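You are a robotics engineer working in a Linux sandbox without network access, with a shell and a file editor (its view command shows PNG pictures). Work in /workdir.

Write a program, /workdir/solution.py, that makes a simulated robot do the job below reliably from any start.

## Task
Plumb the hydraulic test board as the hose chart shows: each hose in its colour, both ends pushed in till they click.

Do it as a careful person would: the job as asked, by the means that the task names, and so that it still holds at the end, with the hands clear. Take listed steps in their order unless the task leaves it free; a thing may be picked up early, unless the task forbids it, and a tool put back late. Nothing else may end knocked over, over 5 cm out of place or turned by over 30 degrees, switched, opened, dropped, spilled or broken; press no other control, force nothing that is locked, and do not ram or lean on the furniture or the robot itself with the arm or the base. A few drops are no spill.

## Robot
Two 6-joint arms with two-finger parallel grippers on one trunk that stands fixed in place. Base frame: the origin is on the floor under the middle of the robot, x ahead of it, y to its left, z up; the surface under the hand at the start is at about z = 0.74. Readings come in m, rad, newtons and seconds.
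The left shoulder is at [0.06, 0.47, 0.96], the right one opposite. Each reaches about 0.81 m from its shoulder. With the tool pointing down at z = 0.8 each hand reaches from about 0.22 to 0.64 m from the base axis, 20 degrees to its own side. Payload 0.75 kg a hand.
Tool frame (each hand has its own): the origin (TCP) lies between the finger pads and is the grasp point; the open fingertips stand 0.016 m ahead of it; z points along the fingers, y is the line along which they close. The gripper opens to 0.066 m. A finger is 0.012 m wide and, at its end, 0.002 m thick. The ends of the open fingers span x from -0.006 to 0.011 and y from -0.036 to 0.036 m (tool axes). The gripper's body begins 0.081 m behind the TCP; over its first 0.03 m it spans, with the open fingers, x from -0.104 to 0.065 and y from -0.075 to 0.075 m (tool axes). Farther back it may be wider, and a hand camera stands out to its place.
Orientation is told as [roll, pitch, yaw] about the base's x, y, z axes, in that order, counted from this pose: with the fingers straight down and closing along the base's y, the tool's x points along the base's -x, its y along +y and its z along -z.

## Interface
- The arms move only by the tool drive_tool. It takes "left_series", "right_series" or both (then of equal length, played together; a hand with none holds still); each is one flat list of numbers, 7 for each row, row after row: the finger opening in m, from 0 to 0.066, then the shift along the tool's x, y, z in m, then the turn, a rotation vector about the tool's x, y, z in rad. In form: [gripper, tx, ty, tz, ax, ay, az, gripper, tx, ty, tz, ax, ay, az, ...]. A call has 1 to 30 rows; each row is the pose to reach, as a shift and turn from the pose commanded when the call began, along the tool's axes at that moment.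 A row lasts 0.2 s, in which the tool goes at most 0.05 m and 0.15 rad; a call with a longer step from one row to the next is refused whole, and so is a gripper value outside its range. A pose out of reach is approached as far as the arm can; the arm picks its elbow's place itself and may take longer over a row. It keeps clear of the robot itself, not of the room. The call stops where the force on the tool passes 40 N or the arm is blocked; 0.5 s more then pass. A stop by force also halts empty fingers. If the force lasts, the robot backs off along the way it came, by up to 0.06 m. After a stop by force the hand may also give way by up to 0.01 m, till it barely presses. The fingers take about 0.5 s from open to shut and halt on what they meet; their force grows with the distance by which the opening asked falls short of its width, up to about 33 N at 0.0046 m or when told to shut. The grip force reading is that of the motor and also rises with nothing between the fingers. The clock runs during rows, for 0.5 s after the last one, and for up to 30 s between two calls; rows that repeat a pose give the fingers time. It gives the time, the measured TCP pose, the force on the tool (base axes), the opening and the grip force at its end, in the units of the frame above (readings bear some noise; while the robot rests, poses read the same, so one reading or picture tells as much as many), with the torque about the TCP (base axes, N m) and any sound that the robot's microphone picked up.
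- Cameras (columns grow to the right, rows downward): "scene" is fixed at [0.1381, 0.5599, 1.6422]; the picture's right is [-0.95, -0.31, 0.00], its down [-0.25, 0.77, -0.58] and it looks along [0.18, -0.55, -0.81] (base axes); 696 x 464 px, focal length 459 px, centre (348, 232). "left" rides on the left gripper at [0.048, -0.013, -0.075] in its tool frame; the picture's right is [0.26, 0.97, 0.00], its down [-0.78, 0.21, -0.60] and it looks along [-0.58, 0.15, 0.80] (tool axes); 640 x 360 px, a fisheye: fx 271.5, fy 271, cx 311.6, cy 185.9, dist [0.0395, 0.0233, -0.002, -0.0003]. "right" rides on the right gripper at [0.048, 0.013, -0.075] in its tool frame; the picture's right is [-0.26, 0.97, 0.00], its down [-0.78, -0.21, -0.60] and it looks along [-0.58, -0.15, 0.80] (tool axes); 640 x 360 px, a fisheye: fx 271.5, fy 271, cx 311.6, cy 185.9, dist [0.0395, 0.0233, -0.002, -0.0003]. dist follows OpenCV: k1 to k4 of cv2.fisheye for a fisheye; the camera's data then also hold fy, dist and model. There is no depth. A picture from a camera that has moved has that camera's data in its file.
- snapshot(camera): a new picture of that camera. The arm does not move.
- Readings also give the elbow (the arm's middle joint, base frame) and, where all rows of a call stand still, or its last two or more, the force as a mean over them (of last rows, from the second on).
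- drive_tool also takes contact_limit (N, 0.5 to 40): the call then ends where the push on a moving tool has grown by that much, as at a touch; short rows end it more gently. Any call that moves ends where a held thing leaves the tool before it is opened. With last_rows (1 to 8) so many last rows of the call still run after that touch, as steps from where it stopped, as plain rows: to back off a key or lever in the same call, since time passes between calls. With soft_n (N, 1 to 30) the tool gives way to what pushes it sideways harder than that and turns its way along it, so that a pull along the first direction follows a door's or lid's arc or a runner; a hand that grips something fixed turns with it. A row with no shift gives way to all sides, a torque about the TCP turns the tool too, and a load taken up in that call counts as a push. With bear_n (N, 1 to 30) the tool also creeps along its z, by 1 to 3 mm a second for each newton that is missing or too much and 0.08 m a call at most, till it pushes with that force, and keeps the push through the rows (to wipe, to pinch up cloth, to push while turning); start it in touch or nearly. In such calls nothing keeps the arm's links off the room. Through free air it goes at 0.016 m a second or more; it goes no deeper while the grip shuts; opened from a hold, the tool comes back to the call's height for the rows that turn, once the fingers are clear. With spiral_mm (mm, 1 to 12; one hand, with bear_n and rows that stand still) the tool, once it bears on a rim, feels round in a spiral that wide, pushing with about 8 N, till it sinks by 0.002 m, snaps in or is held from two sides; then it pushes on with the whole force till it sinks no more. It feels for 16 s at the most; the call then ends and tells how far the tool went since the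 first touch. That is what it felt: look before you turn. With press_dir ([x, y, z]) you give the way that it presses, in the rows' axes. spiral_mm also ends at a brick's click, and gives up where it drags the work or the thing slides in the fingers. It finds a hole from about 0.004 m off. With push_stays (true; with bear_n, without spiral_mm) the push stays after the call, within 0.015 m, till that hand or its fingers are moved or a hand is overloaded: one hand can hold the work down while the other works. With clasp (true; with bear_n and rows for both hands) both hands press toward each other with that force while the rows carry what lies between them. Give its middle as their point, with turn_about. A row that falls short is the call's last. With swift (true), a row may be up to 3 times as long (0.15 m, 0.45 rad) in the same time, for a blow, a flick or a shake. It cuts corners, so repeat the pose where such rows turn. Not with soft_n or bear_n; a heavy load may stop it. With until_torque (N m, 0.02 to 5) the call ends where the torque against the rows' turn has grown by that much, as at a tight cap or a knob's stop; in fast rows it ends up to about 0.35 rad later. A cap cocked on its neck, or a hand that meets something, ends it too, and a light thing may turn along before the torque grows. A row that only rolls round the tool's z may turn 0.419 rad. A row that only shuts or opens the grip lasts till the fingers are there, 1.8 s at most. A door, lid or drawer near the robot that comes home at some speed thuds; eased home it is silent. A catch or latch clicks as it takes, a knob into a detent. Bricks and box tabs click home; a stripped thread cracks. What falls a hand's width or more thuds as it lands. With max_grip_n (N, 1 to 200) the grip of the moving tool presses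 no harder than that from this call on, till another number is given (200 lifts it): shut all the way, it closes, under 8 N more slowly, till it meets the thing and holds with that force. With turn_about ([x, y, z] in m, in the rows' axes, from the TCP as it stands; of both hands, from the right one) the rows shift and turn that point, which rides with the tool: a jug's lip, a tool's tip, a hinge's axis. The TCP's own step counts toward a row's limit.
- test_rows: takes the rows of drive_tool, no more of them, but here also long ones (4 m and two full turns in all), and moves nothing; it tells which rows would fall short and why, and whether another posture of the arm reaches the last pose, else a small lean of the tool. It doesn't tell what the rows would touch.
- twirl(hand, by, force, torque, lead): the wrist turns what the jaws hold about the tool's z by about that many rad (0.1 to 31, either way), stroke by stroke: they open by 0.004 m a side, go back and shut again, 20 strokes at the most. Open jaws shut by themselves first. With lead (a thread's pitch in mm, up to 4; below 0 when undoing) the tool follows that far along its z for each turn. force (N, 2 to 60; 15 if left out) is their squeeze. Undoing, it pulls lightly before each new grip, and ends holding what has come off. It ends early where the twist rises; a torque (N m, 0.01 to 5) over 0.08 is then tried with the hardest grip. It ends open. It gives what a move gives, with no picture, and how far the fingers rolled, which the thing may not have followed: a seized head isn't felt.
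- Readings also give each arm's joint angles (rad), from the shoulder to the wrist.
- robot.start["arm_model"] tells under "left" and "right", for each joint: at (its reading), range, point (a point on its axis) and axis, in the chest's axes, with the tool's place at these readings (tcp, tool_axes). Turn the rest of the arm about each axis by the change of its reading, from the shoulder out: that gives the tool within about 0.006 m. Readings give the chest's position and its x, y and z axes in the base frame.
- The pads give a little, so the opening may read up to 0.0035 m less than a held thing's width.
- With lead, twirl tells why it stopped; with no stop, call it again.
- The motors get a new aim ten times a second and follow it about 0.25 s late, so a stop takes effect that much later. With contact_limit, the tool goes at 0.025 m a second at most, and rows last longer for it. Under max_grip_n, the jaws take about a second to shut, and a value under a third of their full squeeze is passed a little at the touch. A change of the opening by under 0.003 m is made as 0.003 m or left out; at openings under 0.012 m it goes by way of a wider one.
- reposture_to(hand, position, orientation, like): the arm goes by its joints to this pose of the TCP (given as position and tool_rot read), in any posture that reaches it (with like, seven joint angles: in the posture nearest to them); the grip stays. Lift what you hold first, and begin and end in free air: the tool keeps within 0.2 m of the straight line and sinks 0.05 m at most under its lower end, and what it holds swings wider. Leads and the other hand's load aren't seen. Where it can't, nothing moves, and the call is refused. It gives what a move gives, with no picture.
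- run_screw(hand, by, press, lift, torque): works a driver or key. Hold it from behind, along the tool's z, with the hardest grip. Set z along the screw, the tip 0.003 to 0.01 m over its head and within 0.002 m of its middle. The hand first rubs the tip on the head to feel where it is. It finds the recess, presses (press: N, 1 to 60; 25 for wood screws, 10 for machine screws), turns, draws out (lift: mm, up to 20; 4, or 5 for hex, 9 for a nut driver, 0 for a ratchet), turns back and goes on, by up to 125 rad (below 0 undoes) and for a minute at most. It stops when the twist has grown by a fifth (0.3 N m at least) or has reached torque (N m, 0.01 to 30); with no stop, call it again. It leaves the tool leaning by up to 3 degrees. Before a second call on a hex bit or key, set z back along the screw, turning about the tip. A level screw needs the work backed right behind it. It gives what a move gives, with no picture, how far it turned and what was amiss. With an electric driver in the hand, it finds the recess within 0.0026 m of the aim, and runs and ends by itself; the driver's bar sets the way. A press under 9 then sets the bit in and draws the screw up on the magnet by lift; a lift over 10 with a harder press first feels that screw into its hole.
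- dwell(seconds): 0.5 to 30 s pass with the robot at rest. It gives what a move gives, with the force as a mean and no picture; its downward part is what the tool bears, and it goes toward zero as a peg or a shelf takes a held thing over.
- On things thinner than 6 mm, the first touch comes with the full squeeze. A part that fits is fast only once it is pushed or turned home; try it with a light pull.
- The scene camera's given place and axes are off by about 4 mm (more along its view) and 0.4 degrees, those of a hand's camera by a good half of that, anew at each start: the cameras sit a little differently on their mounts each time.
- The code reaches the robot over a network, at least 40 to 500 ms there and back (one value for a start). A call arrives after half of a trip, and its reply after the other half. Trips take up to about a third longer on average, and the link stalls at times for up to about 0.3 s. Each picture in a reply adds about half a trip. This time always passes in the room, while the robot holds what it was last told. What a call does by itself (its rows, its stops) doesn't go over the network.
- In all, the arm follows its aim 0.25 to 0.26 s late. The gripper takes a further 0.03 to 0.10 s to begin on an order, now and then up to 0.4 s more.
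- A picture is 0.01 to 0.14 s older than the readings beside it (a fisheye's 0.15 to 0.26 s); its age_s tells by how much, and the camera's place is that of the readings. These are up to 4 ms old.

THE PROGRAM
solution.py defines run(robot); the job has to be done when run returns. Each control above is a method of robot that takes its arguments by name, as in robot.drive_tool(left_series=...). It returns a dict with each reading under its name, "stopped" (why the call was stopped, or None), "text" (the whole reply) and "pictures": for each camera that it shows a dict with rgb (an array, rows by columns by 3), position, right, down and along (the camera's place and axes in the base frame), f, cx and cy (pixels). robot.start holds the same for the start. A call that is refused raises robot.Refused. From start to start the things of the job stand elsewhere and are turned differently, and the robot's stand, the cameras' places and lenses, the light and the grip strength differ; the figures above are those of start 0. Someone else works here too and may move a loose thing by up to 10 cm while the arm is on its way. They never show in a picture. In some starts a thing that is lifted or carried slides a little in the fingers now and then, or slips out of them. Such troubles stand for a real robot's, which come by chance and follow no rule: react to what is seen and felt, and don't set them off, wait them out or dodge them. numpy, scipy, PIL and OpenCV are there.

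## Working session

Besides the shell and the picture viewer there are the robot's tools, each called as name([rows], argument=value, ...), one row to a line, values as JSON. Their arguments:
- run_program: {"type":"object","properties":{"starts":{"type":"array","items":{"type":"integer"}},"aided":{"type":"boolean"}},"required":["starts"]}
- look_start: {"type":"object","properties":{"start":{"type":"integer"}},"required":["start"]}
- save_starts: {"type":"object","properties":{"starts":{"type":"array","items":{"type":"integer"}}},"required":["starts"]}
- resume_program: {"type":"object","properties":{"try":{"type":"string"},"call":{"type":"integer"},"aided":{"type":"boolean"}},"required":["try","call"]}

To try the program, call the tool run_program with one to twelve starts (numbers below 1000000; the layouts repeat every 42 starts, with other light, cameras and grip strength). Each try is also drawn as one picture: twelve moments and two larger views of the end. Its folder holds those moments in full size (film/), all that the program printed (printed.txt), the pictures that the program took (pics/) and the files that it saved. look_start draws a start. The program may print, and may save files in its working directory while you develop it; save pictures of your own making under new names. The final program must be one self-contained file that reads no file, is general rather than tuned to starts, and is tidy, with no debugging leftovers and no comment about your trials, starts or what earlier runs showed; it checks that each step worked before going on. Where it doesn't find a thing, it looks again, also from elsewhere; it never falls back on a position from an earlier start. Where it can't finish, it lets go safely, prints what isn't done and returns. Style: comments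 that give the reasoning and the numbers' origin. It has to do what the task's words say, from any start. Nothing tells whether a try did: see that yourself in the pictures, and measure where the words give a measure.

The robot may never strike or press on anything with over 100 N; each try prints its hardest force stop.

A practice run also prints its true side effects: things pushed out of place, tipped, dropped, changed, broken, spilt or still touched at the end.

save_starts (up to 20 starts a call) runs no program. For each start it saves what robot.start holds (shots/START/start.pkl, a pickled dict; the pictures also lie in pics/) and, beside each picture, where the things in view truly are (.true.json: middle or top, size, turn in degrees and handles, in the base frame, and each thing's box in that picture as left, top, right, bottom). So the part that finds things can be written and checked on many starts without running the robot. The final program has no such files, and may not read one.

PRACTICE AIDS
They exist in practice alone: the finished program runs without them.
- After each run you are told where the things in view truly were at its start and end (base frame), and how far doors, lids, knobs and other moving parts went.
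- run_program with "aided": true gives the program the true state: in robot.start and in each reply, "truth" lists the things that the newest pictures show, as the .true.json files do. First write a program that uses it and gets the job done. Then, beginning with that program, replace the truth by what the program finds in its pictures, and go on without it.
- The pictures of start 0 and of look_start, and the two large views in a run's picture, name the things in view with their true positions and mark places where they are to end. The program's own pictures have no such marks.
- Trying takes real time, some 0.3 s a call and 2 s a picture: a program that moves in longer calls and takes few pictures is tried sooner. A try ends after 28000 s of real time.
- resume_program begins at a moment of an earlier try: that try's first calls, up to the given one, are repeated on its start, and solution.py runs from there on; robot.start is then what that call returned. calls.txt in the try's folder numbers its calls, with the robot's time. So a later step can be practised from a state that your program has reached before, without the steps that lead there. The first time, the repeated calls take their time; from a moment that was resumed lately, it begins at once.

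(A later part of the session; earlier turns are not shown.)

```bash
cd /workdir; cat src/30_view.py src/40_plugs.py
```

```text
# ------------------------------------------------------------------ pictures

def ramp(x, zero, one):
    return np.clip((x - zero) / (one - zero), 0, 1)


class View:
    """One hand-camera picture and the place it was taken from."""

    def __init__(self, picture):
        self.rgb = np.asarray(picture["rgb"])
        self.position = np.array(picture["position"], float)
        u, _, vt = np.linalg.svd(np.array([picture["right"], picture["down"], picture["along"]], float).T)
        self.axes = u @ vt
        self.focal = np.array([picture["f"], picture.get("fy", picture["f"])], float)
        self.centre = np.array([picture["cx"], picture["cy"]], float)
        self.lens = [float(k) for k in picture["dist"]]
        self.free = np.ones(self.rgb.shape[:2], np.float32)     # 0 where something hides the view
        self.gains = np.ones(3)
        self.maps = {}

    def placed(self, position, axes):
        other = copy.copy(self)
        other.position, other.axes = position, axes
        return other

    def stretch(self, angle):
        a, k = angle * angle, self.lens
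        return 1 + a * (k[0] + a * (k[1] + a * (k[2] + a * k[3])))

    def project(self, points):
        q = ((points - self.position) @ self.axes).astype(np.result_type(points, np.float32))
        r = np.hypot(q[..., 0], q[..., 1]) + 1e-9
        angle = np.arctan2(r, q[..., 2])
        return self.centre + self.focal * q[..., :2] * (angle * self.stretch(angle) / r)[..., None]

    def rays(self, pixels):
        xy = (np.asarray(pixels, float) - self.centre) / self.focal
        angle = bent = norm(xy) + 1e-9
        for _ in range(8):
            angle = bent / self.stretch(angle)
        return np.concatenate([xy * (np.sin(angle) / bent)[..., None], np.cos(angle)[..., None]], -1) @ self.axes.T

    def on_level(self, pixels, z):
        rays = self.rays(pixels)
        return self.position + rays * ((z - self.position[2]) / np.minimum(rays[..., 2], -1e-3))[..., None]

    def read(self, image, pixels):
        """Bilinear samples of an image at pixels of any shape; zero outside it."""
        flat = pixels.reshape(-1, 2).astype(np.float32)
        padded = np.zeros((-(-len(flat) // 512) * 512, 2), np.float32)
        padded[:len(flat)] = flat
        values = cv2.remap(image, padded.reshape(-1, 512, 2), None, cv2.INTER_LINEAR)
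        return values.reshape(len(padded), -1)[:len(flat)].reshape(pixels.shape[:-1] + image.shape[2:])

    def sees(self, points):
        return self.read(self.free, self.project(points))

    def hide(self, points):
        cv2.fillConvexPoly(self.free, cv2.convexHull(np.round(self.project(points)).astype(np.int32)), 0)

    def hide_fingers(self, opening, tcp, axes):
        h, w = self.free.shape
        # The lens draws a circle of about 315 px radius; the corners outside it are black.
        self.free = (np.hypot(*np.meshgrid(np.arange(w) - w / 2, np.arange(h) - h / 2)) < 312).astype(np.float32)
        for side in (-1, 1):
            for piece in finger_pieces(opening, side):
                a, b = piece[:, None, None], piece[None, :, None]
                self.hide(tcp + (a + (b - a) * np.linspace(0, 1, 5)[:, None]).reshape(-1, 3) @ axes.T)

    def balanced(self):
        if "rgb" not in self.maps:
            self.maps["rgb"] = cv2.GaussianBlur(self.rgb.astype(np.float32), (0, 0), 0.6) * np.float32(self.gains / 255)
        return self.maps["rgb"]

    def lab(self):
        if "lab" not in self.maps:
            self.maps["lab"] = cv2.cvtColor(np.clip(self.balanced(), 0, 1), cv2.COLOR_RGB2Lab)
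        return self.maps["lab"]

    def colour(self, name):
        """How well each pixel fits a material, 0 to 1.  Hue and saturation carry the decision,
        since the faces of one plug differ by a factor of three in brightness."""
        if name not in self.maps:
            hue, sat, value = cv2.split(cv2.cvtColor(self.balanced() + 0.02, cv2.COLOR_RGB2HSV))

            def near(middle, full, none):
                return ramp(np.abs((hue - middle + 180) % 360 - 180), none, full)

            lit = ramp(value, 0.08, 0.16)
            self.maps[name] = {
                "red": lambda: near(0, 12, 24) * ramp(sat, 0.25, 0.45) * lit,
                "blue": lambda: near(224, 18, 35) * ramp(sat, 0.35, 0.55) * lit,
                "green": lambda: near(132, 25, 50) * ramp(sat, 0.22, 0.4) * lit,
                "yellow": lambda: near(48, 8, 16) * ramp(sat, 0.42, 0.62) * lit,
                "white": lambda: ramp(sat, 0.27, 0.15) * ramp(value, 0.25, 0.45),
                # A collar face that mirrors a lamp is pale and very bright.
                "brass": lambda: near(46, 16, 28) * np.maximum(
                    ramp(sat, 0.35, 0.58) * lit, ramp(value, 0.85, 0.98) * ramp(sat, 0.08, 0.2)),
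                "steel": lambda: ramp(sat, 0.38, 0.2),
            }[name]().astype(np.float32)
        return self.maps[name]


def finger_pieces(opening, side):
    """Convex pieces of one finger in the tool frame, from sections (z, x from, x to, thickness)."""
    rings = [np.array([(x, side * (opening / 2 + y), z) for x in (x0, x1) for y in (0, thick)])
             for z, x0, x1, thick in FINGER_SECTIONS]
    return [np.r_[a, b] for a, b in zip(rings, rings[1:])]


FINGER_SECTIONS = [(0.0155, -0.002, 0.009, 0.002), (-0.03, -0.0095, 0.02, 0.019),
                   (-0.04, -0.011, 0.022, 0.036), (-0.075, -0.016, 0.024, 0.042)]


# ------------------------------------------------------------------ ports

def level_patch(view, centre, half, step):
    """Brassiness of the picture, laid out on the level of the ports round `centre`."""
    if "ring" not in view.maps:
        # Green less blue is high on brass, and near zero or below on all that surrounds a port.
        g, b = view.rgb[..., 1].astype(np.float32), view.rgb[..., 2].astype(np.float32)
        view.maps["ring"] = (g - b) / (g + b + 40)
    span = step * np.arange(-half, half + 1)
    pixels = view.project(centre + np.stack([*np.meshgrid(span, span), np.zeros((len(span),) * 2)], -1))
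    return view.read(view.maps["ring"], pixels), view.read(view.free, pixels)


def ring_pattern(step, blur):
    half = round((RING_OUTER + 0.0021) / step)
    r = step * np.hypot(*np.mgrid[-half:half + 1, -half:half + 1])
    return (erf((r - RING_INNER) / blur) - erf((r - RING_OUTER) / blur)).astype(np.float32) / 2, half


def find_rings(view, middle):
    """All ring-like spots on the level of the ports, best first."""
    step, half = 0.001, 330
    patch, free = level_patch(view, middle, half, step)
    pattern, n = ring_pattern(step, 0.0014)
    fit = cv2.matchTemplate(patch, pattern, cv2.TM_CCOEFF_NORMED)
    zero_mean = pattern - pattern.mean()
    depth = cv2.matchTemplate(patch, zero_mean / (zero_mean ** 2).sum(), cv2.TM_CCORR)
    fit[(depth < 0.04) | (free[n:-n, n:-n] < 0.5)] = 0
    rows, cols = np.nonzero((fit == cv2.dilate(fit, np.ones((11, 11)))) & (fit > 0.55))
    best = np.argsort(-fit[rows, cols])[:40]
    return middle + step * np.c_[cols[best] + n - half, rows[best] + n - half, 0 * best]


def measure_rings(view, ports, reach):
    """Indices and pixels of the ports' rings that show within `reach` of where they should."""
    step = 0.0004
    pattern, n = ring_pattern(step, 0.001)
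    half = n + round(reach / step)
    indices, pixels = [], []
    for k, port in enumerate(ports):
        offset = view.position - port
        # Skip rings that are under about 3 px deep in the picture.
        if offset[2] <= 0 or dot(offset, offset) / offset[2] > 0.75:
            continue
        patch, free = level_patch(view, port, half, step)
        fit = cv2.matchTemplate(patch, pattern, cv2.TM_CCOEFF_NORMED)
        i, j = np.unravel_index(fit.argmax(), fit.shape)
        if fit[i, j] < 0.72 or min(i, j) == 0 or max(i, j) == len(fit) - 1:
            continue
        if free[i:i + 2 * n + 1, j:j + 2 * n + 1][pattern > 0.3].min() < 0.5:
            continue
        fine = [(a - c) / (2 * (a + c - 2 * b)) for a, b, c in (fit[i, j - 1:j + 2], fit[i - 1:i + 2, j])]
        indices.append(k)
        pixels.append(view.project(port + step * np.array([j + fine[0] + n - half, i + fine[1] + n - half, 0])))
    return np.array(indices, int), np.reshape(pixels, (-1, 2))


def resect(view, points, pixels):
    """The view moved so that the points fall on the pixels."""
    def moved(x):
        return view.placed(view.position + x[:3], turn(x[3:]) @ view.axes)

    def residuals(x):
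        return np.r_[(moved(x).project(points) - pixels).ravel(), x[:3] / 0.1, x[3:] / 0.3]

    return moved(robust_fit(residuals, np.zeros(6), rounds=6, scale=3))


def recognise_ports(view, ports):
    """Tell which ring is which port while the camera's turn is still up to 10 degrees off.
    Any two rings taken for two ports fix a similarity; the one that explains most rings wins."""
    rings = find_rings(view, ports.mean(0))
    seen, model = rings[:, 0] + 1j * rings[:, 1], ports[:, 0] + 1j * ports[:, 1]
    guesses = []
    for a, b in itertools.combinations(range(min(len(seen), 14)), 2):
        factor = (seen[a] - seen[b]) / (model[:, None] - model + 1e-9)
        for i, j in zip(*np.nonzero((np.abs(np.log(np.abs(factor))) < 0.3) & (np.abs(np.angle(factor)) < 0.5))):
            miss = np.abs((seen[a] + factor[i, j] * (model - model[i]))[:, None] - seen)
            guesses.append((np.exp(-(miss.min(1) / 0.008) ** 2).sum(), miss.argmin(1), miss.min(1) < 0.012))
    best = np.zeros(0, int), np.zeros((0, 2))
    for _, ring_of, matched in sorted(guesses, key=lambda g: -g[0])[:5]:
        indices, pixels, trial = np.nonzero(matched)[0], view.project(rings[ring_of[matched]]), view
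        for reach in (0.008, 0.003):
            if len(indices) >= 4:
                trial = resect(trial, ports[indices], pixels)
                indices, pixels = measure_rings(trial, ports, reach)
        # The manifold's ports alone are evenly spaced and could be miscounted by one.
        if len(indices) > len(best[0]) and (indices >= 8).sum() >= 2:
            best = indices, pixels
    return best


# ------------------------------------------------------------------ plugs
# A plug is found by laying its outline over the pictures.  The outline is a set of point pairs,
# one just inside and one just outside an edge; a pair counts where the inside has the right
# material and the outside differs from it.

class Plug:
    def __init__(self, tip, axis, score=0.0, roll=0.0):
        self.tip, self.axis, self.score, self.roll = np.array(tip, float), unit(axis), score, roll

    def at(self, back):
        return self.tip - back * self.axis

    @property
    def middle(self):
        return self.at(PLUG_LENGTH / 2)


BODY, BRASS, STEEL = range(3)


def outline_table():
    """Rows: distance from the tip, radius, is it a hexagon, angle round the axis from the line of
    sight, the edge's normal (to the side, toward the tip), material inside, weight, rim or not."""
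    rows = []
    for s in (-1, 1):
        side = s * np.pi / 2
        rows += [(b, BODY_R, 1, side, s, 0, BODY, 1, 0) for b in (0.0165, 0.02, 0.0235, 0.027, 0.0297)]
        rows += [(b, r, 0, side, 0.87 * s, -0.5, BODY, 1, 0) for b, r in ((0.0325, 0.0051), (0.0348, 0.0038))]
        rows += [(0.0395, HOSE_R + 0.0002, 0, side, s, 0, BODY, 0.7, 0)]
        rows += [(b, COLLAR_R, 1, side, s, 0, BRASS, 1, 0) for b in (0.0105, 0.0125)]
        rows += [(b, NIPPLE_R, 0, side, s, 0, STEEL, 1, 0) for b in (0.0035, 0.006)]
        rows += [(COLLAR_END, 0.0064, 0, s * a * DEG, 0, -1, BRASS, 1, 0) for a in (12, 38)]
        rows += [(NIPPLE_END, 0.0066, 0, s * a * DEG, 0, 1, BRASS, 1, 1) for a in (36, 54)]
    rows += [(0.0, 0.0, 0, 0, 0, 1, STEEL, 2, 0)]
    return np.array(rows, np.float32).T


OUTLINE = outline_table()


def outline_fit(view, colour, tips, axes, rolls, blur):
    """Per hypothesis: the weighted sum of good pairs, and of pairs that can be seen at all."""
    back, radius, hexagon, angle, aside, ahead, material, weight, rim = OUTLINE
    sight = view.position - (tips - PLUG_LENGTH / 2 * axes)
    distance = norm(sight)
    sight = sight / distance[:, None]
    facing = dot(sight, axes)
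    toward = unit(sight - facing[:, None] * axes)
    across = np.cross(axes, toward)
    # A hexagon looks between 0.87 and 1 times as wide as it is from corner to corner.
    level = unit(np.cross(axes, [0.02, 0.01, 1.0]))
    phase = np.arctan2(dot(np.cross(level, across), axes), dot(level, across)) - rolls
    width = np.cos((phase + np.pi / 6) % (np.pi / 3) - np.pi / 6)
    r = radius * (1 + hexagon * (width[:, None] - 1))
    # Seen from ahead, the collar's outline is the far rim of its face.
    near = r * np.cos(angle) * np.where((rim > 0) & (facing[:, None] > 0), -1, 1)
    gap = np.maximum(blur, 1.3 * distance / view.focal[0])[:, None] * np.where(material == STEEL, 0.8, 1)
    gap = np.minimum(gap, np.where(material == BODY, 0.004, 0.0025))
    lengthwise = unit(axes - facing[:, None] * sight)

    def mix(*terms):
        return sum(k[..., None].astype(np.float32) * v[:, None].astype(np.float32) for k, v in terms)

    edge = tips[:, None].astype(np.float32) + mix((-back, axes), (near, toward), (r * np.sin(angle), across))
    normal = mix((gap * aside, across), (gap * ahead, lengthwise))
    inside, outside = view.project(edge - normal), view.project(edge + normal)
    key = ("stack", colour)
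    if key not in view.maps:
        view.maps[key] = np.dstack([view.colour(colour), view.colour("brass"), view.colour("steel"), view.free])
    a, b = view.read(view.maps[key], inside), view.read(view.maps[key], outside)
    pick = np.arange(len(back)), material.astype(int)
    step = view.read(view.lab(), inside) - view.read(view.lab(), outside)
    contrast = np.sqrt(dot(step, step))
    right, also = a[:, pick[0], pick[1]], b[:, pick[0], pick[1]]
    good = right * (0.7 * contrast / (contrast + 14) + 0.3 * (1 - also)) / 0.8
    seen = weight * a[..., 3] * ramp(np.abs(facing), 0.97, 0.85)[:, None]
    return (good * seen).sum(1), seen.sum(1)


def plug_scores(views, colour, tips, axes, rolls, blur):
    """About 0.8 for a plug in plain view; what is hidden counts as a middling 0.3."""
    good, seen = np.sum([outline_fit(v, colour, tips, axes, rolls, blur) for v in views], 0)
    whole = OUTLINE[7].sum()
    missing = 0.2 * whole + 0.25 * (len(views) * whole - seen)
    return (good + 0.3 * missing) / (seen + missing)


def refine_plug(views, colour, plug, spread, swing, penalty=None, rounds=12, count=160):
    """Cross-entropy search round `plug`: `spread` in metres, `swing` in radians."""
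    rng = np.random.default_rng(0)
    frame = np.linalg.svd(plug.axis[None])[2][1:]
    mean = np.r_[plug.middle, 0, 0, plug.roll]
    cov = np.diag(np.r_[np.ones(3) * spread, swing, swing, 0.4] ** 2)
    floor = np.diag(np.r_[np.ones(3) * 0.0001, 0.004, 0.004, 0.02] ** 2)

    def poses(x):
        axes = unit(plug.axis + x[:, 3:5] @ frame)
        return x[:, :3] + axes * PLUG_LENGTH / 2, axes, x[:, 5]

    for k in range(rounds):
        x = rng.multivariate_normal(mean, cov + floor, count)
        x[0] = mean
        tips, axes, rolls = poses(x)
        value = plug_scores(views, colour, tips, axes, rolls, max(0.0006, np.max(spread) * 0.7 ** (k + 1)))
        if penalty:
            value = value - penalty(tips, axes)
        best = x[np.argsort(-value)[:count // 7]]
        cov = 0.35 * cov + 0.65 * (best - mean).T @ (best - mean) / len(best)
        mean = best.mean(0)
    tips, axes, rolls = poses(mean[None])
    return Plug(tips[0], axes[0], float(plug_scores(views, colour, tips, axes, rolls, 0.0008)[0]), rolls[0])


def plug_seeds(view, colour, level):
    """Pixels inside patches of the colour that are as thick as a plug and have brass beside them."""
    depth = cv2.distanceTransform((view.colour(colour) * view.free > 0.45).astype(np.uint8), cv2.DIST_L2, 5)
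    brass = cv2.distanceTransform((view.colour("brass") < 0.45).astype(np.uint8), cv2.DIST_L2, 5)
    rows, cols = np.nonzero(depth > 1.5)
    pixels = np.c_[cols, rows].astype(float)
    size = norm(view.on_level(pixels, level) - view.position) / view.focal[0]    # metres a pixel
    thick = depth[rows, cols] * size
    keep = np.nonzero((thick > 0.0032) & (brass[rows, cols] * size < 0.016) & (size < 0.0018))[0]
    seeds = []
    for k in keep[np.argsort(-np.minimum(thick[keep], 0.006) + 0.1 * np.abs(brass[rows, cols] * size - 0.008)[keep])]:
        if depth[rows[k], cols[k]] > 0:
            seeds.append(pixels[k])
            cv2.circle(depth, (int(cols[k]), int(rows[k])), int(0.005 / size[k]), 0, -1)
    return np.reshape(seeds, (-1, 2))


def find_plugs(views, colour, levels, dips, allowed, penalty=None, most=6):
    """Plugs of a colour whose middle is near one of `levels` and that point down by about one
    of `dips`, among the places that `allowed` passes; best first."""
    turns = heading(np.arange(18) * 20 * DEG)
    directions = np.concatenate([np.cos(d) * turns[::1 if d < 1 else 2] + np.sin(d) * DOWN for d in dips])
    points = [v.on_level(plug_seeds(v, colour, np.mean(levels))[:, None], np.array(levels)) for v in views]
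    points = np.concatenate([p.reshape(-1, 3) for p in points])
    points = points[allowed(points)][:700] if len(points) else points
    if not len(points):
        return []
    axes = np.tile(directions, (len(points), 1))
    tips = np.repeat(points, len(directions), 0) + 0.022 * axes
    value = np.concatenate([plug_scores(views, colour, tips[k:k + 4000], axes[k:k + 4000], 0.26, 0.0028)
                            for k in range(0, len(tips), 4000)])
    if penalty:
        value -= penalty(tips, axes)
    found = []
    for _ in range(2 * most):
        k = int(np.argmax(value))
        if value[k] < 0.33:
            break
        plug = refine_plug(views, colour, Plug(tips[k], axes[k]), 0.003, 0.2, penalty, count=120)
        value[(norm(tips - 0.018 * axes - (tips[k] - 0.018 * axes[k])) < 0.012) & (axes @ axes[k] > 0)] = 0
        found.append(plug)
    best = []
    for plug in sorted(found, key=lambda p: -p.score):
        if all(norm(plug.middle - other.middle) > (0.011 if plug.axis @ other.axis > 0 else 0.02) for other in best):
            best.append(plug)
    return best[:most]
```

```bash
cd /workdir; cat src/50_arm.py src/55_calibration.py
```

```text
# ------------------------------------------------------------------ arms
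# The readings come from the motors.  The true joint angles differ from them by a constant, and
# the camera and the shoulder sit a little off their places; all is fitted from pictures of the ports.
# Outside this class, all poses and joint angles are true ones.

# A joint comes to rest short of its aim by its friction, and the loaded ones sag (rad).
FRICTION = np.array([1.3, 14.3, 8.2, 4.5, 4.7, 4.3]) / 1000
SAG = np.array([0, 18, 5.5, 0, 0, 0]) / 1000
STIFFNESS = np.array([130, 260, 260, 110, 130, 50])         # N m / rad
OPEN = 0.066
SETTLE = 3      # rows of rest before a picture, which is up to 0.26 s older than its readings


def numbers(values):
    return [float(v) for v in np.ravel(values)]


class Arm:
    def __init__(self, robot, side):
        self.robot, self.side = robot, side
        self.outward = 1 if side == "left" else -1
        self.signs = np.array([-1, 1, 1, -1, 1, -1]) if side == "left" else np.ones(6)
        self.nominal = np.array([0.06, 0.47 * self.outward, 0.96])      # the shoulder, as the robot has it
        # Out of the other arm's way, over its own side of the table.
        self.home = inverse(self.nominal, np.array([0.33, 0.42 * self.outward, 0.98]), TOOL_DOWN)[0]
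        self.gains = np.ones(3)             # the camera's white balance
        self.errors = np.zeros(15)          # joint offsets, the camera's shift and turn, the shoulder's shift
        self.sag, self.friction, self.way = SAG.copy(), FRICTION.copy(), np.zeros(6)
        self.sounds = []                    # what the microphone has picked up
        self.note(robot.start)
        self.command, self.opening = self.read - self.sag, min(self.width, OPEN)
        camera = View(robot.start["pictures"][side])
        _, _, tcp, axes = chain(self.nominal, self.read)
        self.mount = (camera.position - tcp) @ axes, axes.T @ camera.axes

    def note(self, reply):
        axes = Rotation.from_euler("xyz", reply[f"{self.side}_tool_rot"]).as_matrix() @ TOOL_DOWN
        rough = np.delete(reply[f"{self.side}_joint angles"], 2) * self.signs
        self.read = self.angles(reply[f"{self.side}_position"], axes, rough)
        self.width = reply[f"{self.side}_gripper_width"]
        self.force = np.array(reply[f"{self.side}_ft_force"])  # dev
        self.listen(reply)

    def listen(self, reply):
        self.sounds += [word for word in ("snap", "pop") if word in str(reply.get("heard"))]
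        if reply.get("heard"): log('HEARD', reply["heard"])  # dev

    def call(self, control, **arguments):
        """The robot's reply to a move, or None if it refused."""
        try:
            reply = getattr(self.robot, control)(**arguments)
        except self.robot.Refused as refusal:  # dev
            log('REFUSED', control, refusal); return None  # dev
        except self.robot.Refused:
            return None
        self.note(reply)
        if reply["stopped"]:
            self.command = self.read.copy()     # after a stop the robot aims at where it is
            log('STOPPED', said(reply)[:200])  # dev
        if "out of reach" in reply["text"]: log('SHORT', said(reply)[:200])  # dev
        if "leant" in reply["text"]: log('LEANT', said(reply)[:200])  # dev
        return reply

    def angles(self, position, axes, rough):
        """Read joint angles (noise 2 mrad), sharpened by the read pose (0.1 mm, 0.5 mrad)."""
        q, weight = rough, np.repeat([1e4, 2e3], 3)
        for _ in range(3):
            _, _, tcp, now = chain(self.nominal, q)
            miss = np.r_[weight * np.r_[position - tcp, turn_vector(axes @ now.T)], 200 * (rough - q)]
            q = q + np.linalg.lstsq(np.r_[weight[:, None] * jacobian(self.nominal, q), 200 * np.eye(6)],
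                                    miss, rcond=None)[0]
        return q

    @property
    def shoulder(self):
        return self.nominal + self.errors[12:]

    @property
    def q(self):
        return self.read + self.errors[:6]

    @property
    def pose(self):
        return chain(self.shoulder, self.q)[2:]

    def posture(self, position, axes):
        return nearest_posture(self.shoulder, position, axes, self.q)

    def raised(self, q, height):
        """A posture with the TCP lifted to this height, and drawn in as far as that takes."""
        _, _, tcp, axes = chain(self.shoulder, q)
        for pull in (0, 0.03, 0.06, 0.1, 0.15):
            lifted = tcp + max(height - tcp[2], 0) * UP + pull * unit((self.shoulder - tcp) * [1, 1, 0])
            posture = nearest_posture(self.shoulder, lifted, axes, q)
            if np.all(spare_range(posture) > 0.05) and np.abs(posture - q).max() < 1.2:
                return posture
        return q

    # -------------------------------------------------------------- seeing

    def camera(self, read, errors):
        _, _, tcp, axes = chain(self.nominal + errors[12:], read + errors[:6])
        return tcp + axes @ (self.mount[0] + errors[6:9]), axes @ turn(errors[9:12]) @ self.mount[1]

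    def view_of(self, picture):
        view = View(picture)
        # The arm creeps a little after a move; the camera's place is fresher than the reading.
        axes = view.axes @ self.mount[1].T
        self.read = self.angles(view.position - axes @ self.mount[0], axes, self.read)
        view.arm, view.angles, view.opening, view.gains = self, self.read, self.width, self.gains
        return self.replace(view)

    def replace(self, view):
        """Put a view where the present calibration says it was taken."""
        view.position, view.axes = self.camera(view.angles, self.errors)
        view.tool = chain(self.shoulder, view.angles + self.errors[:6])[2:]
        view.hide_fingers(view.opening, *view.tool)
        return view

    def look(self):
        reply = self.robot.snapshot(camera=self.side)
        self.listen(reply)
        return self.view_of(reply["pictures"][self.side])

    # -------------------------------------------------------------- moving

    def line(self, start, goal, count):
        """Postures that carry the TCP straight from `start` to `goal` while the wrist's joints
        turn evenly, which also leads smoothly past the stretched wrist."""
        share = np.linspace(0, 1, count + 1)[1:, None]
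        path = start + share * (goal - start)
        a, b = chain(self.shoulder, np.array([start, goal]))[2]
        for _ in range(4):
            tcp = chain(self.shoulder, path)[2]
            jac = np.stack([(chain(self.shoulder, path + 1e-5 * e)[2] - tcp) / 1e-5 for e in np.eye(6)[:3]], -1)
            step = np.linalg.solve(np.swapaxes(jac, 1, 2) @ jac + 1e-4 * np.eye(3),
                                   np.swapaxes(jac, 1, 2) @ (a + share * (b - a) - tcp)[..., None])
            path[:, :3] += np.clip(step[..., 0], -0.4, 0.4)
        return path

    def route(self, postures, pace):
        """One posture a row through the given ones; `pace` is the TCP's step in metres."""
        path = [self.q[None]]
        for goal in postures:
            start = path[-1][-1]
            fine = np.r_[start[None], self.line(start, goal, 12)]
            _, _, tcp, axes = chain(self.shoulder, fine)
            turned = Rotation.from_matrix(np.swapaxes(axes[:-1], 1, 2) @ axes[1:]).magnitude()
            # A row may turn the tool by 0.15 rad; the rest is room for the friction lead.
            rows = max(norm(np.diff(tcp, axis=0)).max() / pace, turned.max() / 0.11,
                       np.abs(np.diff(fine, axis=0)).max() / 0.17)
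            path.append(self.line(start, goal, max(1, int(np.ceil(12 * rows)))))
        return np.concatenate(path[1:])

    def aims(self, path):
        """What to command so that the joints, lagging by friction and sag, follow `path`."""
        aims, way, turned_at = [], self.way.copy(), self.q
        for q in path:
            moved = np.abs(q - turned_at) > 0.0012
            way = np.where(moved, np.sign(q - turned_at), way)
            turned_at = np.where(moved, q, turned_at)
            aims.append(q - self.errors[:6] - self.sag + self.friction * way)
        self.way = way
        return np.array(aims)

    def drive(self, aims):
        """Drive through commanded joint angles, 30 rows a call, until something stops the arm."""
        _, _, tcp, axes = chain(self.nominal, np.r_[self.command[None], aims])
        steps = np.maximum(norm(np.diff(tcp, axis=0)) / 0.047,
                           Rotation.from_matrix(np.swapaxes(axes[:-1], 1, 2) @ axes[1:]).magnitude() / 0.14)
        aims = np.concatenate([np.linspace(a, b, int(n) + 2)[1:]
                               for a, b, n in zip([self.command, *aims], aims, steps)])
        for part in np.array_split(aims, -(-len(aims) // 30)):
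            _, _, tcp, axes = chain(self.nominal, np.r_[self.command[None], part])
            rows = np.c_[np.full(len(part), self.opening), (tcp[1:] - tcp[0]) @ axes[0],
                         turn_vector(axes[0].T @ axes[1:])]
            reply = self.call("drive_tool", **{f"{self.side}_series": numbers(rows)})
            if reply is None or reply["stopped"] or "out of reach" in reply["text"]:
                # A row that falls short ends the call, and leaves the robot's aim unknown.  That
                # has to be set anew, as all rows count from it.
                if not (reply and reply["stopped"]):
                    self.command = self.read - self.sag
                    self.swing(self.command)
                return False
            self.command = part[-1]
        return True

    def swing(self, aim):
        """Go by the joints to these commanded angles."""
        _, _, tcp, axes = chain(self.nominal, aim)
        reply = self.call(
            "reposture_to", hand=self.side, position=numbers(tcp), like=numbers(np.insert(aim * self.signs, 2, 0)),
            orientation=numbers(Rotation.from_matrix(axes @ TOOL_DOWN).as_euler("xyz")))
        if reply is None or reply["stopped"]:
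            return False
        self.command = aim
        return True

    def send(self, aims):
        """Go through commanded joint angles.  Rows of poses can't tell the robot which way to take
        past the stretched wrist, so that bit of the way, 0.1 rad to either side, goes by the joints."""
        if not np.isfinite(aims).all():
            return False
        pitch = aims[:, 4] * np.sign(self.command[4])
        if pitch.min() > -0.1:
            return self.drive(aims)
        beyond = int(np.argmax(pitch <= -0.1))
        before = int(np.argmax(pitch < 0.1))
        if before and not self.drive(aims[:before]):
            return False
        return (self.swing(aims[beyond]) or self.drive(aims[before:beyond + 1])) and self.send(aims[beyond:])

    def move(self, *postures, pace=0.035, opening=None, rest=1, learn=True):
        """Go through postures and stand still for `rest` rows.  Tells whether the arm got there."""
        if not np.isfinite(postures).all():
            return False
        if opening is not None:
            self.opening = float(np.clip(opening, 0, OPEN))
        start, path = self.q, self.route(postures, pace)
        aims = self.aims(path)
        done = self.send(np.r_[aims, np.tile(aims[-1], (rest, 1))])
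        miss = self.q - path[-1]
        if done and learn and np.abs(miss).max() < 0.025:
            clear = np.abs(path[-1] - path[max(0, len(path) - 6)] if len(path) > 5 else path[-1] - start) > 0.01
            self.sag += 0.3 * miss * clear
            self.friction = np.clip(self.friction - 0.15 * miss * clear * self.way, 0.3 * FRICTION, 2 * FRICTION)
        if np.abs(miss).max() > 0.05: log('MISS', miss.round(2))  # dev
        return done

    def relax(self):
        """Aim at where the arm is, so that it neither presses nor pulls beyond its friction."""
        self.way = np.zeros(6)
        return self.send(self.aims([self.q] * 2))

    def grip(self, opening):
        self.opening = float(np.clip(opening, 0, OPEN))
        # Fingers that scrub on the table can trip the force stop; that also takes the load off.
        if not self.relax():
            self.relax()


# ------------------------------------------------------------------ calibration

# What is known beforehand: the arm's and the wrist's joint offsets (rad), the camera's shift (m)
# and turn (rad), the shoulder's shift (m).
ERROR_SPREAD = np.repeat([0.025, 0.07, 0.003, 0.005, 0.003], 3)


class Calibration:
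    """Fits both arms' errors and the board's place to all port rings seen so far."""

    def __init__(self, arms, board):
        self.arms, self.board, self.sightings = arms, board, []

    def count(self, arm):
        return sum(view.arm is arm for view, _, _ in self.sightings)

    def add(self, view):
        ports = self.board.to_base(PORT_POINTS)
        if self.count(view.arm) < 3:
            indices, pixels = recognise_ports(view, ports)
        else:
            indices, pixels = measure_rings(view, ports, 0.009)
            if len(indices) >= 4:
                indices, pixels = measure_rings(resect(view, ports[indices], pixels), ports, 0.002)
        if len(indices) < 4:
            return False
        kept = copy.copy(view)
        kept.rgb = kept.free = kept.maps = None
        self.sightings.append((kept, indices, pixels))
        self.fit()
        view.arm.replace(view)
        return True

    def misses(self, x):
        ports = self.board.to_base(PORT_POINTS, x[-3:])
        errors = dict(zip(self.arms, np.split(x[:-3], 2)))
        return [view.placed(*view.arm.camera(view.angles, errors[view.arm])).project(ports[indices]) - pixels
                for view, indices, pixels in self.sightings]

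    def fit(self):
        def residuals(x):
            return np.r_[np.concatenate(self.misses(x)).ravel() / 0.6, x[:-3] / np.tile(ERROR_SPREAD, 2) / 2,
                         (x[-3:] - Board().place) / 0.2]

        x = robust_fit(residuals, np.r_[self.arms[0].errors, self.arms[1].errors, self.board.place],
                       rounds=5 if len(self.sightings) < 8 else 2, scale=2.5)
        (self.arms[0].errors, self.arms[1].errors), self.board.place = np.split(x[:-3], 2), x[-3:]


# Places over the board (x, y toward the arm's own side, z; azimuth inward, lean and roll in
# degrees) that show many rings and between them turn every wrist joint far both ways.
CALIBRATION_POSES = [(0.0, 0.13, 0.9, 100, -30, -20), (0.03, 0.07, 0.86, 110, 30, -80),
                     (0.02, 0.02, 0.86, 90, 20, 70), (-0.01, 0.01, 0.9, 90, 50, -30),
                     (0.01, -0.02, 0.88, 0, 40, -10), (0.04, 0.17, 0.86, 10, -20, 0)]
```

```bash
cd /workdir; cat src/60_room.py src/80_job.py
```

```text
# ------------------------------------------------------------------ keeping clear
# Everything fixed is a block that stands on the floor: x from, x to, y from, y to, top, in the
# board frame.  The hand is a cloud of points on its skin.

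def around(x, y, half, top):
    return x - half, x + half, y - half, y + half, top


BOARD_BLOCKS = [
    (-1, 1, -1, 1, TABLE_Z), (-0.045, 0.255, -0.175, 0.175, PLATE_Z),
    (-0.026, 0.016, -0.155, 0.155, PORT_Z),                                         # manifold
    *[(0.016, 0.036, y - 0.013, y + 0.013, 0.774) for y in (0.038, -0.038, -0.114)],   # valves
    (0.09, 0.13, 0.106, 0.154, PORT_Z), (0.045, 0.09, 0.117, 0.143, 0.778),         # pump, motor
    (0.156, 0.239, 0.083, 0.163, PORT_Z), around(0.222, 0.142, 0.01, 0.79),         # tank, cap
    *[(0.072, 0.168, y - 0.013, y + 0.013, PORT_Z) for y in (0.035, -0.045, -0.125)],  # cylinders
    *[(0.168, 0.225, y - 0.006, y + 0.006, 0.771) for y in (0.035, -0.045, -0.125)]]   # their rods
# The chart leans back, so it is a flight of steps; then the wall and the neighbours' things.
ROOM_BLOCKS = [
    *[(x, 1, -0.215, 0.215, top) for x, top in ((0.278, 0.8), (0.3, 0.87), (0.324, 0.94), (0.348, 1.05))],
    (0.435, 1, -1, 1, 3), (0.295, 1, -1, -0.405, 1.05), (-0.05, 1, -1, -0.55, 0.95), (-0.05, 1, 0.56, 1, 0.9)]
STAND = [(-1, 0.19, -1, 1, 0.835)]          # the slab that the arms stand on, in the base frame
SEAT_DEPTH = NIPPLE_END                     # a plug is home when its collar meets the port
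PLUG_TOP = PORT_Z + PLUG_LENGTH - SEAT_DEPTH


def block_distance(points, blocks):
    """Distance from each point to the nearest block; negative inside one."""
    x, y, z = (points[..., k, None].astype(np.float32) for k in range(3))
    x0, x1, y0, y1, top = np.array(blocks, np.float32).T
    dx, dy, dz = np.maximum(x0 - x, x - x1), np.maximum(y0 - y, y - y1), z - top
    outside = np.sqrt(np.maximum(dx, 0) ** 2 + np.maximum(dy, 0) ** 2 + np.maximum(dz, 0) ** 2)
    return (outside + np.minimum(np.maximum(np.maximum(dx, dy), dz), 0)).min(-1)


def hand_points(opening):
    """Tool-frame points of the fingers, and of the body with its rail and its two cameras."""
    z = np.array([0.016, 0.008, 0, -0.008, -0.016, -0.024, -0.034, -0.05, -0.075])
    near, far, thick = (np.interp(-z, [-0.016, 0.02, 0.05, 0.08], v) for v in (
        [-0.006, -0.012, -0.027, -0.027], [0.01, 0.018, 0.025, 0.025], [0.002, 0.018, 0.026, 0.04]))
    spare = 0.004 * ramp(z, 0.008, -0.016)      # for the arm's misses; only the tips may touch things
    near, far, thick = near - spare, far + spare, thick + spare
    fingers = [np.c_[x, side * (opening / 2 + y), z] for side in (-1, 1) for x, y in (
        (near, 0 * z), (far, 0 * z), (near, thick), (far, thick), ((near + far) / 2, thick))]
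    body = [(x, y, z) for profile, half, count in (
        ([(-0.022, -0.081), (0.022, -0.081), (-0.022, -0.102), (0.022, -0.102)], 0.075, 9),
        ([(-0.099, -0.095), (-0.062, -0.112), (-0.11, -0.117), (-0.073, -0.135)], 0.021, 3),
        ([(0.057, -0.072), (0.065, -0.085), (0.043, -0.076)], 0.023, 5),
        ([(x, z) for x in (-0.04, 0.035) for z in (-0.135, -0.17, -0.2, -0.23)], 0.035, 3))
        for x, z in profile for y in np.linspace(-half, half, count)]
    return np.concatenate(fingers), np.array(body)


def placed(points, origin, axes):
    return origin[..., None, :] + points @ np.swapaxes(axes, -1, -2)


class Room:
    def __init__(self, board):
        self.board = board
        self.seated = {}                    # port: colour of the plug in it
        self.trailing = None                # port and loose end of a hose that is half done

    def ground(self, points):
        """Height of what lies under each point."""
        p, b = self.board.from_base(points)[..., None, :], np.array(BOARD_BLOCKS)
        over = (p[..., 0] > b[:, 0]) & (p[..., 0] < b[:, 1]) & (p[..., 1] > b[:, 2]) & (p[..., 1] < b[:, 3])
        return np.where(over, b[:, 4], TABLE_Z).max(-1)

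    def distance(self, points, spare=0.0):
        """Distance to all that is hard, with `spare` more round the plugs that are home."""
        plugs = [around(*PORTS[name], COLLAR_R + spare, PLUG_TOP + 2 * spare) for name in self.seated]
        return np.minimum(block_distance(self.board.from_base(points), BOARD_BLOCKS + ROOM_BLOCKS + plugs),
                          block_distance(points, STAND))

    def hose_distance(self, points):
        """Distance to the arches of the hoses on the board, which rise to about 0.91."""
        spans = [(PORTS[a], PORTS[b], (0.87, 0.9, 0.91, 0.915, 0.91, 0.9, 0.87))
                 for _, a, b in CHART if a in self.seated and b in self.seated]
        if self.trailing:
            port, end = self.trailing
            spans.append((PORTS[port], self.board.from_base(end)[:2], (0.86, 0.875, 0.87, 0.85, 0.82, 0.78, 0)))
        arches = [around(*xy, 0.01, top) for a, b, tops in spans for xy, top in zip(np.linspace(a, b, 7), tops)]
        return block_distance(self.board.from_base(points), arches + [(9, 9, 9, 9, 0)])

    def gaps(self, arm, q, opening, load=None):
        """For postures q: the room left at the fingers, at the rest of the arm, and to the hoses."""
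        elbow, wrist, tcp, axes = chain(arm.shoulder, q)
        fingers, body = hand_points(opening)
        if load is not None:
            fingers = np.r_[fingers, [load.tip, load.at(NIPPLE_END)]]
        # The robot keeps off its own stand by where it reads the hand to be, so that has to fit too.
        as_read = placed(body, *chain(arm.nominal, q - arm.errors[:6])[2:])
        fingers, body = placed(fingers, tcp, axes), placed(body, tcp, axes)
        forearm = wrist[..., None, :] + np.linspace(0, 1, 6)[:, None] * (elbow - wrist)[..., None, :]
        return (self.distance(fingers).min(-1),
                np.min([self.distance(body, 0.004).min(-1), self.distance(forearm).min(-1) - 0.04,
                        block_distance(as_read, STAND).min(-1)], 0),
                np.minimum(self.hose_distance(fingers).min(-1), self.hose_distance(body).min(-1)))

    def rate(self, arm, positions, axes, opening=OPEN, finger_room=0.012):
        """Postures (n, 2, 6) for tool poses and how awkward each is; infinite if it won't do."""
        q = inverse(arm.shoulder, positions, axes)
        spare = spare_range(q)
        usable = np.nan_to_num(spare, nan=-1).min(-1) > 0.08
        fingers, body, hoses = self.gaps(arm, q[usable], opening)
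        cost = np.full(usable.shape, np.inf)
        cost[usable] = np.where(
            (fingers > finger_room) & (body > 0.004),
            ramp(spare[usable], 0.45, 0).sum(-1) + ramp(body, 0.02, 0) + 2 * ramp(hoses, 0.01, -0.03), np.inf)
        return q, cost

    def best(self, arm, positions, axes, cost=0.0, like=None, **room):
        """Index and posture of the easiest of these tool poses, or (None, None)."""
        q, total = self.rate(arm, *np.broadcast_arrays(positions, axes[..., 0])[:1], axes, **room)
        total += np.reshape(cost, (-1, 1)) + 0.15 * np.nan_to_num(
            np.abs(q - (arm.q if like is None else like)).sum(-1) + np.abs(q[..., 3]))
        i, j = np.unravel_index(total.argmin(), total.shape)
        return (i, q[i, j]) if np.isfinite(total[i, j]) else (None, None)

    def way(self, arm, goal, opening, load, heights):
        """The postures of the shortest way to `goal` that keeps clear.  If need be the hand first
        rises, to somewhere between `heights`; with a lower one above zero it has to."""
        def trouble(stops):
            path = np.concatenate([arm.line(a, b, 10) for a, b in zip([arm.q, *stops], stops)])
            fingers, body, hoses = self.gaps(arm, path, opening, load)
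            steps = norm(np.diff(chain(arm.shoulder, np.r_[arm.q[None], path])[2], axis=0))
            steps += 0.1 * np.abs(np.diff(np.r_[arm.q[None], path], axis=0)).max(1)
            gap = np.minimum(fingers, body)
            return steps @ (1 + 20 * ramp(gap, 0.025, 0) ** 2 + 500 * ramp(gap, 0.002, -0.01)
                            + 30 * ramp(hoses, 0.02, -0.01))

        low = max(heights[0], min(arm.pose[0][2], chain(arm.shoulder, goal)[2][2]))
        levels = [h for h in (0.82, 0.86, 0.9, 0.95, 1.01, 1.06) if low < h < heights[1]]
        ways = [[arm.raised(arm.q, h), arm.raised(goal, h), goal] for h in levels]
        if not (heights[0] and ways):
            ways.append([goal])
        if heights[1] > 1:
            ways += [[arm.raised(arm.q, h), arm.home, arm.raised(goal, h), goal] for h in levels[-2:] or [0]]
        stops = min(ways, key=trouble)
        if trouble(stops) > 4: log('TROUBLE', trouble(stops), len(stops))  # dev
        return [b for a, b in zip([arm.q, *stops], stops) if np.abs(a - b).max() > 1e-3] or [goal]

    def travel(self, arm, goal, load=None, heights=(0, 1.1), **how):
        """Go to a posture.  If the hand meets something, it rises and tries once more, slowly."""
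        if not np.isfinite(goal).all():
            return False
        opening = max(arm.width, how.get("opening", 0))
        for _ in range(2):
            if arm.move(*self.way(arm, goal, opening, load, heights), **how):
                return True
            arm.move(arm.raised(arm.q, arm.pose[0][2] + 0.03), pace=0.01)
            how["pace"] = 0.015
        return False


# ------------------------------------------------------------------ the order of work
# Each hand starts in the middle of the board and works outward, so it never has to reach
# through a finished hose.  Neither reaches the far ports of the other, so hoses that lie on
# the wrong side are passed over first, while the manifold's top is still bare.

ROWS = {"left": CHART[4::-1], "right": CHART[5:]}

# Where to look when a hose isn't at its side's usual place (x, y outward in the board frame).
LOOKOUTS = [(0.06, 0.22), (0.06, 0.33), (0.02, 0.12), (0.2, 0.28), (0.15, 0.1), (0.03, -0.05), (0.0, 0.42), (-0.09, 0.2)]


class Job:
    def __init__(self, robot):
        self.robot, self.board = robot, Board()
        self.room = Room(self.board)
        self.hands = [Hand(Arm(robot, side), self.room) for side in ("left", "right")]
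        self.resting = []                   # the near ends that the last survey showed

    # -------------------------------------------------------------- getting ready

    def calibrate(self):
        arms = [hand.arm for hand in self.hands]
        calibration = Calibration(arms, self.board)
        for arm in arms:
            calibration.add(arm.view_of(self.robot.start["pictures"][arm.side]))
        for arm in arms[::-1]:
            arm.swing(arm.aims([arm.home])[0]) or arm.move(arm.home)
        for hand in self.hands:
            arm, greys = hand.arm, []
            for higher in (0, 0.03, 0.06):
                for x, y, z, inward, lean, roll in CALIBRATION_POSES:
                    axes = leaning(-arm.outward * inward * DEG, lean * DEG) @ about(2, arm.outward * roll * DEG)
                    _, posture = self.room.best(arm, hand.spot(x, y, z + higher)[None], axes[None])
                    if posture is not None and arm.move(posture, rest=SETTLE):
                        view = arm.look()
                        if calibration.add(view):
                            greys += self.manifold_greys(view)
                if calibration.count(arm) >= 5:
                    break
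            else:
                return False
            if greys:
                arm.gains = 1 / np.median(greys, 0)
            log(arm.side, (arm.errors * np.repeat([57.3, 57.3, 1000, 57.3, 1000], 3)).round(1), self.board.place, arm.gains.round(3))  # dev
            hand.go_home()
        log(np.array([np.sqrt((m ** 2).mean()) for m in calibration.misses(np.r_[arms[0].errors, arms[1].errors, self.board.place])]).round(2))  # dev
        return True

    def manifold_greys(self, view):
        """The bare metal between the ports is grey, so its tint is the camera's."""
        points = self.board.to_base([(0, y, PORT_Z) for y in np.linspace(-0.114, 0.114, 7)])
        samples = view.read(view.rgb, view.project(points)).astype(float)[view.sees(points) > 0.9]
        return [rgb / rgb.mean() for rgb in samples if rgb.min() > 60 and rgb.max() < 240]

    # -------------------------------------------------------------- finding and taking

    def near_ends(self, hand, view, colour):
        """The plugs of this colour that lie toward the robot on a hand's side, innermost first."""
        def beside(points):
            x, y, _ = self.board.from_base(points).T
            return (y * hand.arm.outward > 0.18) & (x < 0.19)

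        plugs = hand.plugs_in([view], colour, beside, flat=True) if view else []
        log(' near ends', colour, [show(p) for p in plugs])  # dev
        return sorted((p for p in plugs if p.score > GOOD_SCORE), key=lambda p: abs(p.middle[1] - self.board.place[1]))

    def free_ends(self, hand, colour):
        """Ends of a hose that is in no port yet: from the usual view, then from farther afield."""
        self.resting = self.near_ends(hand, hand.survey(), colour)
        yield from self.resting
        for x, y in LOOKOUTS:
            view = hand.view(hand.spot(x, y), DOWN, 0.22)
            plugs = hand.plugs_in([view], colour) if view else []
            log(' lookout', x, y, [show(p) for p in plugs])  # dev
            yield from (p for p in plugs if p.score > FAIR_SCORE)

    def tethered_ends(self, hand, colour, anchor, expected):
        """The loose end of the hose in port `anchor`, as against those of other hoses of its colour.
        They lie where they lay before, or too far off: a hose leaves a plug straight for 3 cm or so,
        and what is left of it has to span the rest."""
        port = self.board.port(anchor)
        top = port * [1, 1, 0] + (PLUG_TOP + 0.03) * UP

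        def belongs(plug):
            return norm(plug.at(PLUG_LENGTH + 0.03) - top) < HOSE_LENGTH - 0.05 and not any(
                norm(plug.middle - other.middle) < 0.02 and plug.axis @ other.axis > 0.8 for other in self.resting)

        around_port = [port + 0.14 * heading(azimuth(expected - port) + a * DEG) for a in (0, 50, -50, 100, -100, 180)]
        for spot in [expected, *around_port]:
            view = hand.view(spot * [1, 1, 0] + 0.755 * UP, DOWN, 0.22, hand.arm.home)
            plugs = hand.plugs_in([view], colour, lambda p: norm(p - port) < HOSE_LENGTH + 0.03) if view else []
            log(' loose end?', [show(p) + tell(hand.arm, colour, p) for p in plugs])  # dev
            yield from sorted((p for p in plugs if p.score > FAIR_SCORE and belongs(p)),
                              key=lambda p: -p.score - 0.2 * p.axis @ level(p.middle - port))

    def fetch(self, hand, colour, angles, search, known=None):
        """Take a plug.  Each failed try may have moved things, so the search then starts afresh."""
        failed = []
        for _ in range(5):
            plug = known or next((p for p in search() if sum(norm(p.middle - f) < 0.015 for f in failed) < 2), None)
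            if plug is None:
                return False
            if hand.pick(colour, plug, angles):
                return True
            known = None
            failed.append(plug.middle)
        return False

    # -------------------------------------------------------------- passing over

    def give(self, colour, giver, taker):
        """Lay one end of a hose along the manifold, where both hands reach.  Gives that plug."""
        log('== give', colour, giver.arm.side)  # dev
        laid = None
        if self.fetch(giver, colour, (), lambda: self.free_ends(giver, colour)):
            middles = taker.spot(-0.005, np.linspace(-0.1, 0.1, 11), PORT_Z)
            across = np.full(len(middles), self.board.place[2] + taker.arm.outward * np.pi / 2)
            laid = giver.lay(middles, across, 15 * np.abs(middles[:, 1] - 0.05 * taker.arm.outward))
            giver.set_down()
        giver.go_home()
        return laid

    def receive(self, colour, taker, laid):
        """Take that end, lift the hose clear of the board and lay it with the taker's own."""
        log('== receive', colour, taker.arm.side)  # dev
        taker.survey()
        if self.fetch(taker, colour, (), lambda: self.ends_on_board(taker, colour), laid):
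            taker.park(heights=(1.0, 1.1))
            taker.set_down()
        taker.go_home()

    def ends_on_board(self, hand, colour):
        for x, y in ((0, 0), (0, 0.1), (0, -0.1), (0.1, 0)):
            view = hand.view(hand.spot(x, y, 0.76), DOWN, 0.2)
            plugs = hand.plugs_in([view], colour, lambda p: np.abs(self.board.from_base(p)[:, 1]) < 0.18) if view else []
            log(' on board', x, y, [show(p) for p in plugs])  # dev
            yield from (p for p in plugs if p.score > FAIR_SCORE)

    def passes(self):
        """The hoses that lie on the wrong side, as (colour, giver, taker), the last needed first."""
        spare = {}
        for hand in self.hands:
            view = hand.survey()
            for colour in COLOURS:
                # A straight hose shows the end that points at the robot; a curled one may show both.
                ends = self.near_ends(hand, view, colour)
                count = max(sum(p.axis[0] < 0 for p in ends), (len(ends) + 1) // 2)
                spare[hand, colour] = count - sum(row[0] == colour for row in ROWS[hand.arm.side])
            hand.go_home()
        passes = []
        for taker, giver in (self.hands[::-1], self.hands):
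            for colour in dict.fromkeys(row[0] for row in ROWS[taker.arm.side][::-1]):
                # A hose that the giver has no use for is worth a search even if it wasn't seen.
                unused = all(row[0] != colour for row in ROWS[giver.arm.side])
                count = (max if unused else min)(spare[giver, colour], -spare[taker, colour])
                passes += [(colour, giver, taker)] * count
        log('== passes', [(c, g.arm.side) for c, g, _ in passes])  # dev
        return passes

    def share_out(self):
        """Pass hoses over, and count again, till each side has the ones it needs."""
        for _ in range(3):
            passes = self.passes()
            if not passes:
                break
            for colour, giver, taker in passes:
                self.receive(colour, taker, self.give(colour, giver, taker))
                checkpoint(self)  # dev

    # -------------------------------------------------------------- plumbing

    def connect(self, hand, colour, *ports):
        """Plug in one hose, an end at a time.  An end that won't go in is laid down and taken afresh."""
        room, known = self.room, None
        for _ in range(8):
            name = next((name for name in ports if name not in room.seated), None)
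            anchor = next((name for name in ports if name in room.seated), None)
            if name is None:
                break
            log('== plug', colour, name, 'anchor', anchor)  # dev
            landing = room.trailing[1] if room.trailing else hand.landing(anchor or name)
            search = (lambda: self.tethered_ends(hand, colour, anchor, landing)) if anchor else (
                lambda: self.free_ends(hand, colour))
            if not self.fetch(hand, colour, hand.firm_angles(name), search, known):
                break
            if hand.firm and anchor:
                hand.plug_in(name, self.board.port(anchor), TETHERED)
            elif hand.firm:
                # Lifted clear and lowered again, the other end lands where it can be taken.  On the
                # way to the port it slides by about 3 cm toward the board and away from the plug.
                landing, pointing = hand.landing(name), hand.carried().axis
                over = landing + 0.03 * (level(landing - self.board.port(name)) + level(pointing))
                log('  landing', landing.round(3))  # dev
                if hand.dangle(over, pointing) and hand.plug_in(name, landing, (0, 0)):
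                    room.trailing = name, landing
            known = hand.put_aside(anchor)
            checkpoint(self)  # dev
        room.trailing = None

    def inspect(self, hand):
        """Strike off the plugs that have come out again."""
        log('== inspect', hand.arm.side)  # dev
        for name in hand.empty_ports():
            self.room.seated.pop(name, None)

    def missing(self, rows):
        return [row for row in rows if not all(name in self.room.seated for name in row[1:])]

    def plumb(self, hand):
        """Connect a hand's hoses, always the innermost that is missing, in two goes each at most."""
        goes = []
        while row := next((row for row in self.missing(ROWS[hand.arm.side]) if goes.count(row) < 2), None):
            goes.append(row)
            pops = hand.arm.sounds.count("pop")
            self.connect(hand, *row)
            if hand.arm.sounds.count("pop") > pops:         # the sound of a plug that is pulled out
                self.inspect(hand)
        hand.go_home()

    def work(self):
        if not self.calibrate():
            print("The board's ports could not be found.")
            return
        checkpoint(self)  # dev
        self.share_out()
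        checkpoint(self)  # dev
        self.plumb_all()

    def plumb_all(self):
        for _ in range(2):
            for hand in self.hands:
                self.plumb(hand)
            for hand in self.hands:
                self.inspect(hand)
                hand.go_home()
            if not self.missing(CHART):
                break

    def finish(self):
        for hand in self.hands:
            hand.set_down()
            hand.go_home()
        for colour, one, other in self.missing(CHART):
            print(f"Not done: the {colour} hose from {one} to {other}.")
        if not self.missing(CHART):
            print("All hoses are in, and each end has clicked.")


def run(robot):
    job = Job(robot)
    for step in (job.work, job.finish):
        try:
            step()
        except (robot.Refused, ValueError) as error:
            log(traceback.format_exc())  # dev
            print("Stopped early:", error)
```

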